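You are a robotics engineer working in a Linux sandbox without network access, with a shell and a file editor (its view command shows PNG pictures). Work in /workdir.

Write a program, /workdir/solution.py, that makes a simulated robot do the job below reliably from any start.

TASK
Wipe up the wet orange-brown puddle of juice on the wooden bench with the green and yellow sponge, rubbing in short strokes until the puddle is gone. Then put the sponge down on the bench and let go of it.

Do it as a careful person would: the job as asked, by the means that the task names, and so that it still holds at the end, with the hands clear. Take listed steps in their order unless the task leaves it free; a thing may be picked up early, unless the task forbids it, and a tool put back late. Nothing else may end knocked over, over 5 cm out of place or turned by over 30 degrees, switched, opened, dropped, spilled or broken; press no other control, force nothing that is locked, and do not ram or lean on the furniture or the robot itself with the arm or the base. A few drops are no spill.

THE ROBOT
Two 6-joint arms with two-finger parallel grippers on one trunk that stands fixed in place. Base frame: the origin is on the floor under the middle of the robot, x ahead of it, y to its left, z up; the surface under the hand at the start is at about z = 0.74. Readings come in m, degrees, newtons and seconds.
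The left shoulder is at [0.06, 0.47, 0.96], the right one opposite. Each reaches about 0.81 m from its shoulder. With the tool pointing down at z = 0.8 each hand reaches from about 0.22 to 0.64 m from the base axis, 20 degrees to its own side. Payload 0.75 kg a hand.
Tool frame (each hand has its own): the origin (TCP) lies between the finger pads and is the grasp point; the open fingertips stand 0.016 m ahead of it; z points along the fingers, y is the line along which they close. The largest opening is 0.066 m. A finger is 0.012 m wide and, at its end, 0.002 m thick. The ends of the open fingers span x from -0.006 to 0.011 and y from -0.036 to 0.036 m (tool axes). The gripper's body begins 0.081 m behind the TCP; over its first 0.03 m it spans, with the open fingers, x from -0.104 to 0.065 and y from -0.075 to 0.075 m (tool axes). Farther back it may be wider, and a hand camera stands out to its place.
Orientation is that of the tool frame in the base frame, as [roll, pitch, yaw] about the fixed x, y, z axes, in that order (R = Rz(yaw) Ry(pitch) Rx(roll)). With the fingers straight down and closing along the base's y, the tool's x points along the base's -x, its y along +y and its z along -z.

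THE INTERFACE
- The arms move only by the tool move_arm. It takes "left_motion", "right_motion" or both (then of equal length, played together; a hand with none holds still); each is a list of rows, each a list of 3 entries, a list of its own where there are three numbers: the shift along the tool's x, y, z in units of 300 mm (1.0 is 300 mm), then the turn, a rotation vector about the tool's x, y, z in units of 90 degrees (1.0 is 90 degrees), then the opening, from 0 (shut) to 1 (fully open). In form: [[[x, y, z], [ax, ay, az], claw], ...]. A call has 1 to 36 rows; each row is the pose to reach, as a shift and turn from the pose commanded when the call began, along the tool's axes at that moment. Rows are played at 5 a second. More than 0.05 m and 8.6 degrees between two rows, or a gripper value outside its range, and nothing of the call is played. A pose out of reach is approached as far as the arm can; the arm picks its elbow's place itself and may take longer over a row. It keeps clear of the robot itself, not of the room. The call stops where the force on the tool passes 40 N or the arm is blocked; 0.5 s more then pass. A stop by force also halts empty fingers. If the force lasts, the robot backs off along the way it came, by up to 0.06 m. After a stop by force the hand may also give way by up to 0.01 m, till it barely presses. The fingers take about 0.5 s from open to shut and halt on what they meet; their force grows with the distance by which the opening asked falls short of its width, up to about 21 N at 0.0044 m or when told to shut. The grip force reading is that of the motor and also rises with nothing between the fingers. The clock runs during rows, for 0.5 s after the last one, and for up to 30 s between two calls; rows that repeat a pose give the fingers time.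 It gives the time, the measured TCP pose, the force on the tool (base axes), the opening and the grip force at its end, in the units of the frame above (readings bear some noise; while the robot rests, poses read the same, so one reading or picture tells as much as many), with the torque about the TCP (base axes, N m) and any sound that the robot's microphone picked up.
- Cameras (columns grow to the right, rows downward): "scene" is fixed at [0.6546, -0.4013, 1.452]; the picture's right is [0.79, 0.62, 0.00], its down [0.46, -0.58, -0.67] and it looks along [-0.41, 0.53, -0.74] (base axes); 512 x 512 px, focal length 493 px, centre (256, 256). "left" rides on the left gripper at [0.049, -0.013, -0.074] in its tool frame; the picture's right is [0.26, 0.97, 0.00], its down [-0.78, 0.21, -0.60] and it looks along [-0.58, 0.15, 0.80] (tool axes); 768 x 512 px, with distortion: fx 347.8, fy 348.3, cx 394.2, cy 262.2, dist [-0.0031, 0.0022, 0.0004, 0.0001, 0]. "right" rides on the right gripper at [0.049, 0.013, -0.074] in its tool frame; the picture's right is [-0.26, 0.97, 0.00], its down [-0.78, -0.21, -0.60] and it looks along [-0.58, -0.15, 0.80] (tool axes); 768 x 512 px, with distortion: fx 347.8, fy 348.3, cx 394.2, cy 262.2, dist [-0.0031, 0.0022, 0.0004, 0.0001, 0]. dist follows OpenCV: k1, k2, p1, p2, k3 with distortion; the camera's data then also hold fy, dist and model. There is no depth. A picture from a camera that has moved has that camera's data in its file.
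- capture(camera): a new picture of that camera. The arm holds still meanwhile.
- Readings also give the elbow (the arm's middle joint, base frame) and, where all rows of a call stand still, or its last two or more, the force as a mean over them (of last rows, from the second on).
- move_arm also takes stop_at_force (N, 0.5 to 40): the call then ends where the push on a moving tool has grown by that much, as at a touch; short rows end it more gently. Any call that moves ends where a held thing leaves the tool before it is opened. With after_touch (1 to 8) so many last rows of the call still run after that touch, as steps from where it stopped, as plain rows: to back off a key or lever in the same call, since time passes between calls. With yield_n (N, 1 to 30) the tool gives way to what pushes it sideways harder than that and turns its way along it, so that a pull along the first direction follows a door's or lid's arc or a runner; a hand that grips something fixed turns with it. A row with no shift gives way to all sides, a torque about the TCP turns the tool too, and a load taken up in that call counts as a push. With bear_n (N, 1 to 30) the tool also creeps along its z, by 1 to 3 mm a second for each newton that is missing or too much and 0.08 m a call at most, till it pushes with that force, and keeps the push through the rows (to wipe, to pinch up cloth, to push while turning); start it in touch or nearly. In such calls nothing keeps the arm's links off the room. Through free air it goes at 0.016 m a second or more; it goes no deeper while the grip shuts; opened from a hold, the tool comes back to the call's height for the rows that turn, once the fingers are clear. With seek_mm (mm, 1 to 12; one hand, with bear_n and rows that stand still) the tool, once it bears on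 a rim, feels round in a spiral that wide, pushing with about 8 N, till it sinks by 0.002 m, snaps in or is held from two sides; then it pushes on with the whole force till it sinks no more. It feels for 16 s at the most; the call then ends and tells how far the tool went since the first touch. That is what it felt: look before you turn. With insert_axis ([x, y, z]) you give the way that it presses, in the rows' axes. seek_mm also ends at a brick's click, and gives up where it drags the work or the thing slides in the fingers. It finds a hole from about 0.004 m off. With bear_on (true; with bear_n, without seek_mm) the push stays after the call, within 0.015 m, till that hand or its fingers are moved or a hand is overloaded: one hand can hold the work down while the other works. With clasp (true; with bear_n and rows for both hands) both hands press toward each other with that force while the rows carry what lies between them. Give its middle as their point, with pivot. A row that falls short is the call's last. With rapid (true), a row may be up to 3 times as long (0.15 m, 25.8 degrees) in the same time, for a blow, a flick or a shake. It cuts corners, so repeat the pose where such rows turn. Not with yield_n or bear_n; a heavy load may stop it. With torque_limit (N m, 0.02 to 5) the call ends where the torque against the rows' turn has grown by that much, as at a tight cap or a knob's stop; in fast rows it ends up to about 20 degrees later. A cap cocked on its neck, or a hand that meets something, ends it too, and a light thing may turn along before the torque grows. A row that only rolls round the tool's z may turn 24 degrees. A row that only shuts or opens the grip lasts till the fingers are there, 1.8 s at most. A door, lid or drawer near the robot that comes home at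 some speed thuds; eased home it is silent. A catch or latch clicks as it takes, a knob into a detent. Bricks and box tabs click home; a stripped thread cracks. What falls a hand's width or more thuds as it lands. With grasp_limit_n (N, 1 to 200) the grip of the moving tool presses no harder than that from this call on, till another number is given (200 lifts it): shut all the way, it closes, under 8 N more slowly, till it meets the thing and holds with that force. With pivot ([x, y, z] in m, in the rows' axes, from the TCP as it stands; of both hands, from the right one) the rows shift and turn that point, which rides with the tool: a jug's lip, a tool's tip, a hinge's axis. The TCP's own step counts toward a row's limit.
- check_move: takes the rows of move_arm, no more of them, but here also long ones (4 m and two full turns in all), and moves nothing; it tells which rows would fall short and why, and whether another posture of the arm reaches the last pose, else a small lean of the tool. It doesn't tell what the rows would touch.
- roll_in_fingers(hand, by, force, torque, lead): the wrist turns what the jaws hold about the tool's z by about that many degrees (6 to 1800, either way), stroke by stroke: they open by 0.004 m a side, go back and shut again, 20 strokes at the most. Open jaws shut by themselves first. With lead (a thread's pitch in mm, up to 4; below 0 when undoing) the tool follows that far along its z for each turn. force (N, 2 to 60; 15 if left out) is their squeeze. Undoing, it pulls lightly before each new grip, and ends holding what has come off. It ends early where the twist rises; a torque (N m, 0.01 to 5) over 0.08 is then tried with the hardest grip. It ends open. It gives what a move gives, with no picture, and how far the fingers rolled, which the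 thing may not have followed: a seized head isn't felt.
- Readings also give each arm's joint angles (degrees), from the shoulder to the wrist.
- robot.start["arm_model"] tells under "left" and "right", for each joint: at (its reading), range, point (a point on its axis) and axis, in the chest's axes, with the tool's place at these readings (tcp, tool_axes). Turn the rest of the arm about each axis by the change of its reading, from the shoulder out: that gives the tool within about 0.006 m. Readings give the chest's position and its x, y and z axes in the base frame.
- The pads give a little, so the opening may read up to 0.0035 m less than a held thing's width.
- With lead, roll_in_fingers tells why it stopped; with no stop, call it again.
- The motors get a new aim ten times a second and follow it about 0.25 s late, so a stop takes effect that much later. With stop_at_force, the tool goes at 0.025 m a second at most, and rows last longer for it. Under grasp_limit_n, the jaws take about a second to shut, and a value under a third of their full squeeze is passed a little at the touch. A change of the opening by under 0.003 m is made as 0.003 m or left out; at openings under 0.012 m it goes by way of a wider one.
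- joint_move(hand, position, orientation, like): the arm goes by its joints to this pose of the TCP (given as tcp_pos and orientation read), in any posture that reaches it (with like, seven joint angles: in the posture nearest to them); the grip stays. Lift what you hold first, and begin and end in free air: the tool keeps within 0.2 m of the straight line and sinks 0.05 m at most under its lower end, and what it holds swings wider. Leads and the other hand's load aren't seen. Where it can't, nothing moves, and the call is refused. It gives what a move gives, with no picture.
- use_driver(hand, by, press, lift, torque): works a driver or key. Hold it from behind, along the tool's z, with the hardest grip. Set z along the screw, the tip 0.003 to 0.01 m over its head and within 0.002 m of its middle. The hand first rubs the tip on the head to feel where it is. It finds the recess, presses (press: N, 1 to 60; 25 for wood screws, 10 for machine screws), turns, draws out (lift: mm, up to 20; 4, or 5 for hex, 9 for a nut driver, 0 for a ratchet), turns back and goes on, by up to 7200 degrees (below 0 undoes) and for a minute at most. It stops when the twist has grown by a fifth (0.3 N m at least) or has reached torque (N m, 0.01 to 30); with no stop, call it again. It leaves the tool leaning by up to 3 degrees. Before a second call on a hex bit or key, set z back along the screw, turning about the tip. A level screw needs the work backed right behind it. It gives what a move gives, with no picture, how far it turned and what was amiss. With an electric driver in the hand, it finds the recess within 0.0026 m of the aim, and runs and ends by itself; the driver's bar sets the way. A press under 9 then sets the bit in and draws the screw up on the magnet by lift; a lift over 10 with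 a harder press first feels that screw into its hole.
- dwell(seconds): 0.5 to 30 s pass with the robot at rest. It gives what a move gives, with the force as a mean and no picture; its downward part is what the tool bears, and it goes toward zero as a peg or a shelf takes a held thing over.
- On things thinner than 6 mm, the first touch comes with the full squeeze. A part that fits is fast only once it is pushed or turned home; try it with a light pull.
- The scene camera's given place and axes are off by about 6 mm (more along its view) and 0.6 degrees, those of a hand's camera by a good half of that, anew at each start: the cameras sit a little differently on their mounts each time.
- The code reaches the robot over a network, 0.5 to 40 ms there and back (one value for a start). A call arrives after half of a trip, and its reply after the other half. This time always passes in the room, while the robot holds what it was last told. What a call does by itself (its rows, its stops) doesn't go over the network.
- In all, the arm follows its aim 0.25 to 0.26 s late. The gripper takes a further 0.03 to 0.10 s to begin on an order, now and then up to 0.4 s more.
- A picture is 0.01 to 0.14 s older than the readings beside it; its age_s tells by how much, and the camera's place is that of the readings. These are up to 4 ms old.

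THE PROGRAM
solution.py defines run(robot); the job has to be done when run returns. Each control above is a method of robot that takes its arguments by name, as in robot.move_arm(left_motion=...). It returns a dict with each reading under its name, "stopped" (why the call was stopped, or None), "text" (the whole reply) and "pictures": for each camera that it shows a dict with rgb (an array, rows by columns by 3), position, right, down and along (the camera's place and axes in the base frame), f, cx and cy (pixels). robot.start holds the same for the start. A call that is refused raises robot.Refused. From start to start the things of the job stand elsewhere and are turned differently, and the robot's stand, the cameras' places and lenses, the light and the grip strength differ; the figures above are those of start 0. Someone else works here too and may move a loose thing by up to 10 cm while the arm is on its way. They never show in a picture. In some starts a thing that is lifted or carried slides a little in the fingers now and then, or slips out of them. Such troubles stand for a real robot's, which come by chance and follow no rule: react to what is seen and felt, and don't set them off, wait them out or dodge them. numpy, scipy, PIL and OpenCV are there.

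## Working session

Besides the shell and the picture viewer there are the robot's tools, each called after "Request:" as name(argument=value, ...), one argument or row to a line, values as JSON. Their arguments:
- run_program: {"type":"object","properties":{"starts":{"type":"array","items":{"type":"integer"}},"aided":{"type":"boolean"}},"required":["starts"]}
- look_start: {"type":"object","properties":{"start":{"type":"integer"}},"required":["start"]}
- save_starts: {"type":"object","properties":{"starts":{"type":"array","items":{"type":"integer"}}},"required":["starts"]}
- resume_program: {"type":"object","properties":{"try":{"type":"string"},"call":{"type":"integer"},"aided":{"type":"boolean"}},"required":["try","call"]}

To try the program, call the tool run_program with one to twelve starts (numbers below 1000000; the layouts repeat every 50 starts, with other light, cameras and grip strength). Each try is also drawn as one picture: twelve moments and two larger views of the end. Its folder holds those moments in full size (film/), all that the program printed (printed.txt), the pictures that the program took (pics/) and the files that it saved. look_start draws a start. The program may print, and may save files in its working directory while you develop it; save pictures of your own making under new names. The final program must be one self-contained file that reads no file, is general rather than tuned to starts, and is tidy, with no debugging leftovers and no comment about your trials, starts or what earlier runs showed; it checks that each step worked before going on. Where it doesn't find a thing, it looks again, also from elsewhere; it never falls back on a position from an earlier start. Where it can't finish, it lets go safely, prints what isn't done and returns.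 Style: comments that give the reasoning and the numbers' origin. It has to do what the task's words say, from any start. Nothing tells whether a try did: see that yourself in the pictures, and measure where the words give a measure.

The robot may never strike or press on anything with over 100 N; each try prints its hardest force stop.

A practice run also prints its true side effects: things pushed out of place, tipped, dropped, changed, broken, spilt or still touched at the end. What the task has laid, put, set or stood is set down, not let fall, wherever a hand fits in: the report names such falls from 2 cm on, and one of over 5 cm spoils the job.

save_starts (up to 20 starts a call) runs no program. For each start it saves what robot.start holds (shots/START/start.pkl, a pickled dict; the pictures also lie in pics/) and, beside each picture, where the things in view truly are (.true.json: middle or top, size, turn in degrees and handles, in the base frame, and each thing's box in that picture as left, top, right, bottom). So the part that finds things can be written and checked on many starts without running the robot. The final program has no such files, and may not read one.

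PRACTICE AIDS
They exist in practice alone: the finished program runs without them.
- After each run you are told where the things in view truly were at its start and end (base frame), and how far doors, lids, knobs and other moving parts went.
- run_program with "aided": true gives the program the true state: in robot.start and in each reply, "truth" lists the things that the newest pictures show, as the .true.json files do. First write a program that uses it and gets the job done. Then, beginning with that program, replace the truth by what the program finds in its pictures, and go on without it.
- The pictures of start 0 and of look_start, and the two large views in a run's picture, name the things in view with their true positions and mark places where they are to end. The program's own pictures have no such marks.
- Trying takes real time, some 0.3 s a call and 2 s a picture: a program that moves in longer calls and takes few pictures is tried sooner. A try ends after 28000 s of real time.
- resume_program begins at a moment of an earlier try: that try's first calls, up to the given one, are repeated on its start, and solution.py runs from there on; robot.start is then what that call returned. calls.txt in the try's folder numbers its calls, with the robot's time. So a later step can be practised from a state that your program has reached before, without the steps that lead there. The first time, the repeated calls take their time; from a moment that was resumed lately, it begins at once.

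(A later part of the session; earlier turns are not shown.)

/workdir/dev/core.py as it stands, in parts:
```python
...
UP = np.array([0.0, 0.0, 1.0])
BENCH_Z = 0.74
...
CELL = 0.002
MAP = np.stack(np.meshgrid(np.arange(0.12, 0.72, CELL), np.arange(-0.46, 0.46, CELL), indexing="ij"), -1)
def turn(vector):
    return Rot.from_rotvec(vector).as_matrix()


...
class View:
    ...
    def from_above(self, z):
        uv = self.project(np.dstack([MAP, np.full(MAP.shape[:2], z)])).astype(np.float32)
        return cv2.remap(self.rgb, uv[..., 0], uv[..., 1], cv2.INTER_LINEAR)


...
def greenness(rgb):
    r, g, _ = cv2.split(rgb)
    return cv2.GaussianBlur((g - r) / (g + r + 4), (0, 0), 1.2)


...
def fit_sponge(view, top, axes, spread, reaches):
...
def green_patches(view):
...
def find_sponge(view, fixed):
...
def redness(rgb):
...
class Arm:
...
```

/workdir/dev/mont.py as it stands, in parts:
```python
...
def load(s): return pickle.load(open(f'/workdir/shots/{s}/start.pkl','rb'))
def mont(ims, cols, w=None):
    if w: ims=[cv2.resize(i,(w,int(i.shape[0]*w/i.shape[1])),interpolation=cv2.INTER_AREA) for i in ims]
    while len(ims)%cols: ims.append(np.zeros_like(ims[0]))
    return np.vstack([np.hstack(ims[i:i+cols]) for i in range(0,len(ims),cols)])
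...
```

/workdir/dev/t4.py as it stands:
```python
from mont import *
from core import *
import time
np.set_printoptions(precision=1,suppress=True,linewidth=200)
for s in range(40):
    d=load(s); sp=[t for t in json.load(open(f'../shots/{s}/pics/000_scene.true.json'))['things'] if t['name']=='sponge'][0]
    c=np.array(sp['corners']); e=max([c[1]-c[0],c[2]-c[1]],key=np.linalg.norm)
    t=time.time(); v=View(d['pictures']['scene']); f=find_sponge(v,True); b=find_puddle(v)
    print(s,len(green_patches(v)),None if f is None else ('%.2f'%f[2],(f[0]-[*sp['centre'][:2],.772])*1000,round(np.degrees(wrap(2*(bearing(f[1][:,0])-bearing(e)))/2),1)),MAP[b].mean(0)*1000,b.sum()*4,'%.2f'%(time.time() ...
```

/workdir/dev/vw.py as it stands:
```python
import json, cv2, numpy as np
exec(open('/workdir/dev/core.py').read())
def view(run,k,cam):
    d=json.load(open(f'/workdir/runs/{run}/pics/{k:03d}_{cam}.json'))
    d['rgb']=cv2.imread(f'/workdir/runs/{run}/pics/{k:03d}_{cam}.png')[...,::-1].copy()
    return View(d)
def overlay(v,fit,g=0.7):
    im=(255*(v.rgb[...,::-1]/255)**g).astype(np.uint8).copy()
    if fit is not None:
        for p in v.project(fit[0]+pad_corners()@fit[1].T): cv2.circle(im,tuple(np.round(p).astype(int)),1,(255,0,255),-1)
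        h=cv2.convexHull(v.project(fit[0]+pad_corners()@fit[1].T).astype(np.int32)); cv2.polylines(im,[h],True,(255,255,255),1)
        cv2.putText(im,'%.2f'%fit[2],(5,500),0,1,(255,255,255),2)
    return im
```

```bash
cd /workdir/dev; python3 t4.py | cut -c1-100; python3 - <<'E'
from mont import *
for s in range(40): print(s, np.round(load(s)['pictures']['scene']['position'],2), end=' | ')
E
```

```text
0 1 ('0.99', array([-9. , 13.5,  0. ]), np.float64(-0.1)) [501.  123.1] 5592 0.09
1 1 ('1.00', array([-7.9, -5.8,  0. ]), np.float64(-0.1)) [394.8 148. ] 5056 0.08
2 1 ('1.00', array([-5. ,  0.9,  0. ]), np.float64(-0.5)) [447.1 157.6] 5236 0.07
3 2 ('1.00', array([ -2.1, -11.4,   0. ]), np.float64(0.5)) [401.7  89.8] 4928 0.13
4 1 ('1.00', array([-5.1,  3.4,  0. ]), np.float64(-1.8)) [502.  107.1] 5144 0.09
5 2 ('1.00', array([-7.6, -1.5,  0. ]), np.float64(-0.2)) [397.8 104.2] 5344 0.11
6 1 ('1.00', array([-2.1,  0.1,  0. ]), np.float64(0.3)) [447.9 110.9] 5268 0.06
7 2 ('1.00', array([-10.8,  -2.8,   0. ]), np.float64(-0.4)) [442.2 106.8] 5336 0.09
8 1 ('0.91', array([ 2.4, -4.6,  0. ]), np.float64(-0.2)) [405.8  52. ] 5076 0.05
9 1 ('1.00', array([2.9, 4.5, 0. ]), np.float64(-0.0)) [406.5 118.5] 5200 0.06
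10 1 ('1.00', array([ -7.4, -13.6,   0. ]), np.float64(0.6)) [396.  93.] 4804 0.05
11 1 ('1.00', array([ 5.9, -5.2,  0. ]), np.float64(-0.6)) [459.3 100.2] 5368 0.06
12 3 ('1.00', array([-11.,   2.,   0.]), np.float64(0.2)) [390.3  60.8] 5272 0.09
13 3 ('1.00', array([ 2.7, -6.9,  0. ]), np.float64(0.3)) [405.1 102.1] 5320 0.09
14 1 ('1.00', array([-1.4, 12.4,  0. ]), np.float64(0.4)) [401.9  66.1] 5108 0.05
15 1 ('1.00', array([ 4.2, -6.2,  0. ]), np.float64(-0.1)) [405.6 152.1] 5328 0.05
16 1 ('1.00', array([-3.6, -7.7,  0. ]), np.float64(-0.6)) [448.5  43.5] 4948 0.05
17 1 ('1.00', array([ 6.3, -6.4,  0. ]), np.float64(-0.4)) [410.9  99. ] 5092 0.05
18 1 ('1.00', array([-14.1,   2.8,   0. ]), np.float64(-0.7)) [438.9 159.3] 5004 0.07
19 1 ('1.00', array([-1.7, -0.5,  0. ]), np.float64(-0.1)) [454.2 155.6] 4576 0.06
20 1 ('1.00', array([-9.1,  9. ,  0. ]), np.float64(-0.3)) [441.2 122.8] 5560 0.07
21 1 ('1.00', array([2.7, 4.6, 0. ]), np.float64(-0.1)) [403.6  60.3] 5460 0.06
22 1 ('1.00', array([-3. , -2.2,  0. ]), np.float64(-0.2)) [397.4 105.4] 5272 0.07
23 3 ('1.00', array([1.4, 2.3, 0. ]), np.float64(-1.4)) [402.1 108.2] 5504 0.16
24 2 ('1.00', array([-5.6,  5.1,  0. ]), np.float64(0.4)) [396.2 164.7] 5500 0.15
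25 1 ('1.00', array([ 6.2, -6.6,  0. ]), np.float64(-0.9)) [412.4 102.6] 5116 0.09
26 4 ('1.00', array([-1.6,  9.3,  0. ]), np.float64(-0.3)) [400.5 119.1] 5476 0.18
27 1 ('1.00', array([ 6.9, -7.2,  0. ]), np.float64(-0.7)) [412.1  50.1] 5140 0.07
28 1 ('1.00', array([-4.3,  3.6,  0. ]), np.float64(0.2)) [400.6 113.8] 5312 0.11
29 1 ('1.00', array([ 0.6, -8.8,  0. ]), np.float64(0.3)) [404.5 145.5] 5156 0.11
30 1 ('1.00', array([0.3, 2.3, 0. ]), np.float64(0.2)) [402.7 111.5] 5312 0.08
31 1 ('1.00', array([ 4. , 13.1,  0. ]), np.float64(-0.9)) [406. 169.] 5432 0.06
32 1 ('1.00', array([10.5,  0.7,  0. ]), np.float64(-0.1)) [463.7  57.1] 5324 0.05
33 2 ('1.00', array([ 2.8, 12.6,  0. ]), np.float64(-0.1)) [404.9 116.8] 4956 0.07
34 1 ('1.00', array([-1.2,  8.8,  0. ]), np.float64(-0.2)) [399.7  60.7] 5376 0.05
35 1 ('1.00', array([ 7.5, -0.7,  0. ]), np.float64(-0.9)) [458.5 150.8] 5008 0.05
36 1 ('1.00', array([ 8.2, -5.5,  0. ]), np.float64(1.0)) [409.2 100. ] 5040 0.06
37 1 ('1.00', array([18.7, -4.4,  0. ]), np.float64(0.1)) [421.2  98.7] 5032 0.05
38 1 ('1.00', array([ 6.2, -0.1,  0. ]), np.float64(0.7)) [405.6 105.8] 4956 0.05
39 1 ('1.00', array([-7.7, -5.5,  0. ]), np.float64(0.5)) [393.  103.1] 5440 0.05
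0 [ 0.65 -0.4   1.45] | 1 [-0.3   0.55  1.65] | 2 [ 0.76 -0.2   1.45] | 3 [ 0.63 -0.57  1.28] | 4 [0.77 0.19 1.51] | 5 [ 0.8  -0.59  1.68] | 6 [ 0.85 -0.32  1.26] | 7 [ 0.56 -0.35  1.52] | 8 [ 0.71 -0.11  1.5 ] | 9 [-0.1  -0.39  1.38] | 10 [0.74 0.02 1.44] | 11 [-0.06  0.43  1.43] | 12 [ 0.89 -0.57  1.64] | 13 [0.01 0.34 1.47] | 14 [0.74 0.22 1.42] | 15 [-0.18  0.44  1.29] | 16 [ 0.31 -0.63  1.3 ] | 17 [ 0.84 -0.38  1.27] | 18 [0.81 0.01 1.45] | 19 [0.82 0.05 1.46] | 20 [ 0.82 -0.4   1.31] | 21 [0.61 0.31 1.46] | 22 [ 0.79 -0.31  1.25] | 23 [0.71 0.55 1.7 ] | 24 [ 0.57 -0.34  1.49] | 25 [-0.05 -0.39  1.39] | 26 [ 0.87 -0.63  1.59] | 27 [-0.04 -0.42  1.4 ] | 28 [ 0.77 -0.17  1.4 ] | 29 [0.66 0.39 1.46] | 30 [ 0.74 -0.25  1.33] | 31 [0.36 0.81 1.29] | 32 [ 0.7  -0.36  1.4 ] | 33 [0.77 0.19 1.47] | 34 [0.78 0.67 1.53] | 35 [ 0.62 -0.36  1.42] | 36 [0.61 0.43 1.46] | 37 [ 0.89 -0.26  1.29] | 38 [0.75 0.11 1.49] | 39 [ 0.82 -0.39  1.27] | 
```

```bash
cd /workdir; python3 - <<'E'
import sys; sys.path.insert(0,'dev')
from vw import *
from mont import mont
ims=[];ims2=[]
for k in (0,46,59,72):
    v=view('009_start29',k,'scene'); top=v.from_above(BENCH_Z); red,l=redness(top)
    i,j=int((0.4045-0.12)/CELL),int((0.1455+0.46)/CELL)
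    sl=np.s_[i-50:i+50,j-50:j+50]
    ims.append(cv2.resize(top[sl][...,::-1].astype(np.uint8),None,fx=4,fy=4,interpolation=0))
    ims2.append(cv2.resize(cv2.applyColorMap(np.clip(80+red[sl]*700,0,255).astype(np.uint8),cv2.COLORMAP_JET),None,fx=4,fy=4,interpolation=0))
cv2.imwrite('dev/a.png',mont(ims+ims2,4))
E
```

```text
(no output)
```

View /workdir/dev/a.png

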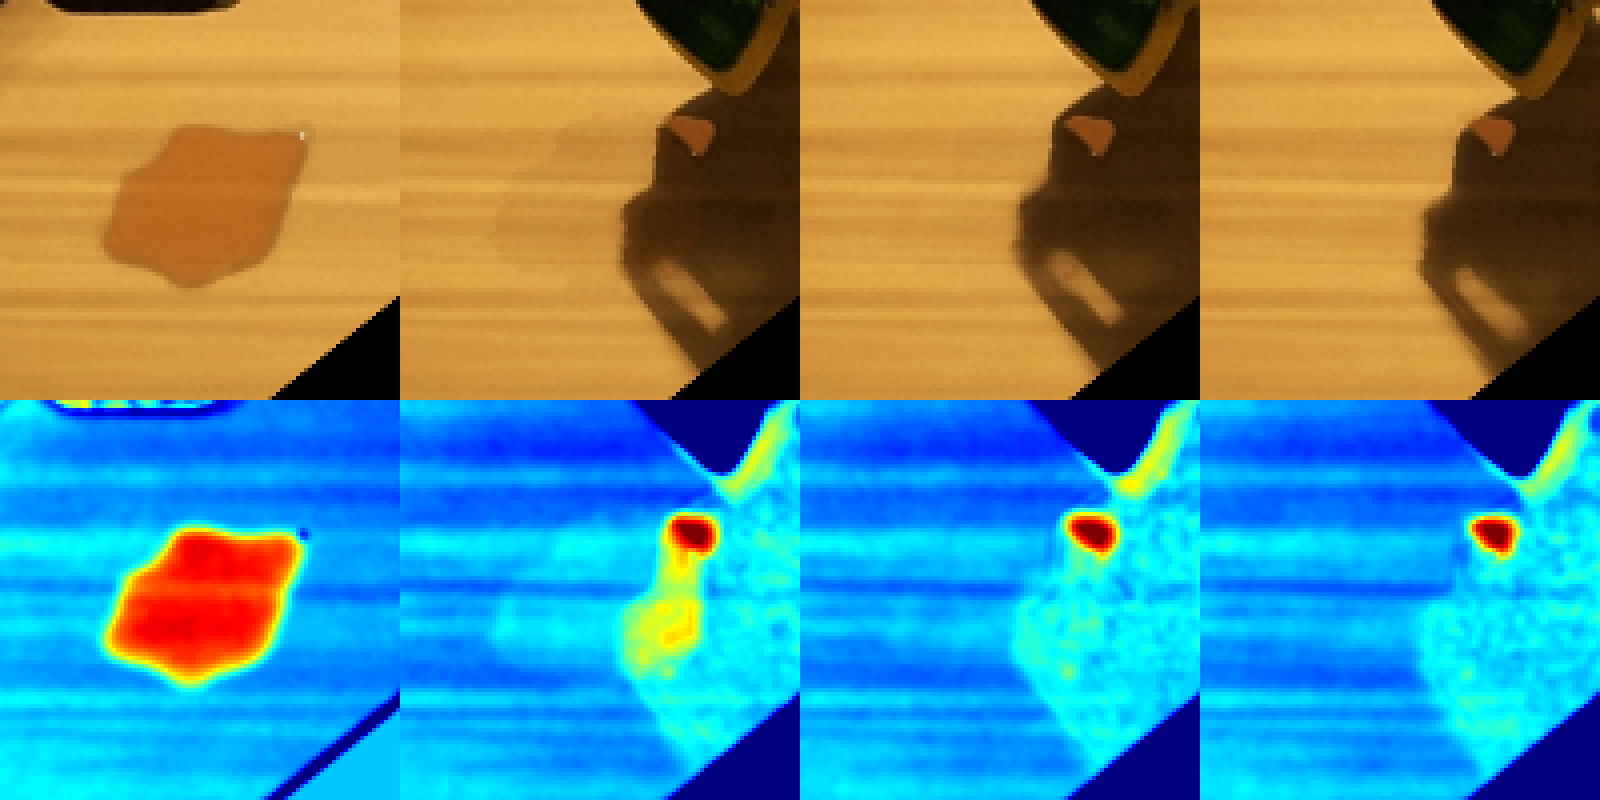

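```bash
cd /workdir; cp dev/core.py dev/core_old.py; python3 - <<'E'
import sys; sys.path.insert(0,'dev')
from mont import *
import core
from core import *
# supports of wrong candidates in scene pictures
for s in range(40):
    v=View(load(s)['pictures']['scene']); best=find_sponge(v,True)
    for top,h in green_patches(v):
        if np.linalg.norm(top-best[0])>0.05:
            f=max(fit_sponge(v,top,turn((h+e)*UP),[0.02,0.02,0.02,0.005,0.005,0.3],[9,5,3,3,3])[2] for e in (0,np.pi/2))
            print(s,top.round(2),round(f,2),end=' | ')
d=load(0); print(); print(d['arm_model']['left'])
class R: start=d
a=Arm(R,'left'); print(a.span,a.hand_length,a.shoulder)
E
```

```text
3 [ 0.6  -0.17  0.77] 0.23 | 5 [ 0.62 -0.16  0.77] 0.5 | 7 [ 0.66 -0.15  0.77] 0.31 | 12 [ 0.63 -0.2   0.77] 0.45 | 12 [ 0.61 -0.25  0.77] 0.51 | 13 [ 0.61 -0.13  0.77] 0.31 | 13 [ 0.6  -0.17  0.77] 0.39 | 23 [ 0.63 -0.11  0.77] 0.41 | 23 [ 0.62 -0.16  0.77] 0.7 | 24 [ 0.62 -0.09  0.77] 0.0 | 26 [ 0.64 -0.15  0.77] 0.32 | 26 [ 0.62 -0.24  0.77] 0.54 | 26 [ 0.64 -0.2   0.77] 0.41 | 33 [ 0.62 -0.11  0.77] 0.35 | 
{'at': [42.93, 17.1, 0.0, 81.51, -0.1, 82.09, 42.84], 'range': [[-175.0, 175.0], [-104.0, 70.0], [0.0, 0.0], [2.0, 178.0], [-175.0, 175.0], [-105.0, 126.0], [-175.0, 175.0]], 'point': [[0.06, 0.47, -0.048], [0.06, 0.47, 0.0], [0.06, 0.47, 0.0], [0.1662, 0.3712, 0.2692], [0.311, 0.2365, 0.2393], [0.3834, 0.1691, 0.2244], [0.3826, 0.1701, 0.1196]], 'axis': [[0.0, 0.0, -1.0], [0.6811, 0.7322, 0.0], [0.0, 0.0, 0.0], [0.6811, 0.7322, 0.0], [-0.724, 0.6734, 0.1496], [0.6813, 0.732, 0.0017], [0.0076, -0.0095, 0.9999]], 'slides': [False, False, False, False, False, False, False], 'tcp': [0.382, 0.171, 0.0246], 'tool_axes': [[-1.0, 0.0009, 0.0068], [0.001, 1.0, 0.0095], [-0.0068, 0.0095, -0.9999]]}
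0.6058371082867455 0.19981393845275158 [0.059994 0.469988 0.96    ]
```

```bash
cd /workdir; python3 - <<'E'
import sys; sys.path.insert(0,'dev')
from mont import *
from core import *
A=[];B=[]
for s in range(40):
    v=View(load(s)['pictures']['scene']); best=find_sponge(v,True)
    im=v.from_above(.772); g=greenness(im)
    for top,h in green_patches(v):
        m=(np.linalg.norm(MAP-top[:2],axis=2)<0.025)&(g>0.02)
        c=np.median(im[m],0); (B if np.linalg.norm(top-best[0])>0.05 else A).append((round(float(c[2]/c[1]),2),round(float(np.median(g[m])),2),int(c[1])))
print(sorted(A)); print(sorted(B))
E
```

```text
[(0.16, 0.16, 17), (0.18, 0.22, 12), (0.19, 0.11, 16), (0.19, 0.2, 12), (0.2, 0.15, 11), (0.21, 0.17, 21), (0.21, 0.22, 25), (0.21, 0.24, 31), (0.22, 0.18, 43), (0.22, 0.21, 34), (0.22, 0.24, 44), (0.25, 0.16, 41), (0.25, 0.22, 42), (0.26, 0.18, 43), (0.26, 0.21, 44), (0.27, 0.16, 47), (0.27, 0.17, 41), (0.27, 0.18, 44), (0.27, 0.18, 47), (0.27, 0.19, 43), (0.27, 0.21, 57), (0.28, 0.13, 53), (0.29, 0.13, 51), (0.29, 0.18, 55), (0.29, 0.2, 55), (0.29, 0.22, 55), (0.3, 0.18, 54), (0.3, 0.19, 54), (0.3, 0.19, 59), (0.3, 0.19, 61), (0.32, 0.12, 67), (0.32, 0.16, 54), (0.32, 0.16, 56), (0.32, 0.17, 54), (0.32, 0.17, 72), (0.33, 0.16, 71), (0.33, 0.17, 75), (0.34, 0.17, 88), (0.35, 0.08, 66), (0.39, 0.09, 90)]
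[(1.1, 0.04, 42), (1.1, 0.04, 44), (1.11, 0.08, 30), (1.12, 0.08, 41), (1.12, 0.18, 8), (1.15, 0.09, 16), (1.19, 0.13, 35), (1.21, 0.13, 46), (1.21, 0.14, 42), (1.22, 0.16, 38), (1.23, 0.15, 37), (1.24, 0.15, 36), (1.26, 0.17, 35), (1.27, 0.18, 22)]
```

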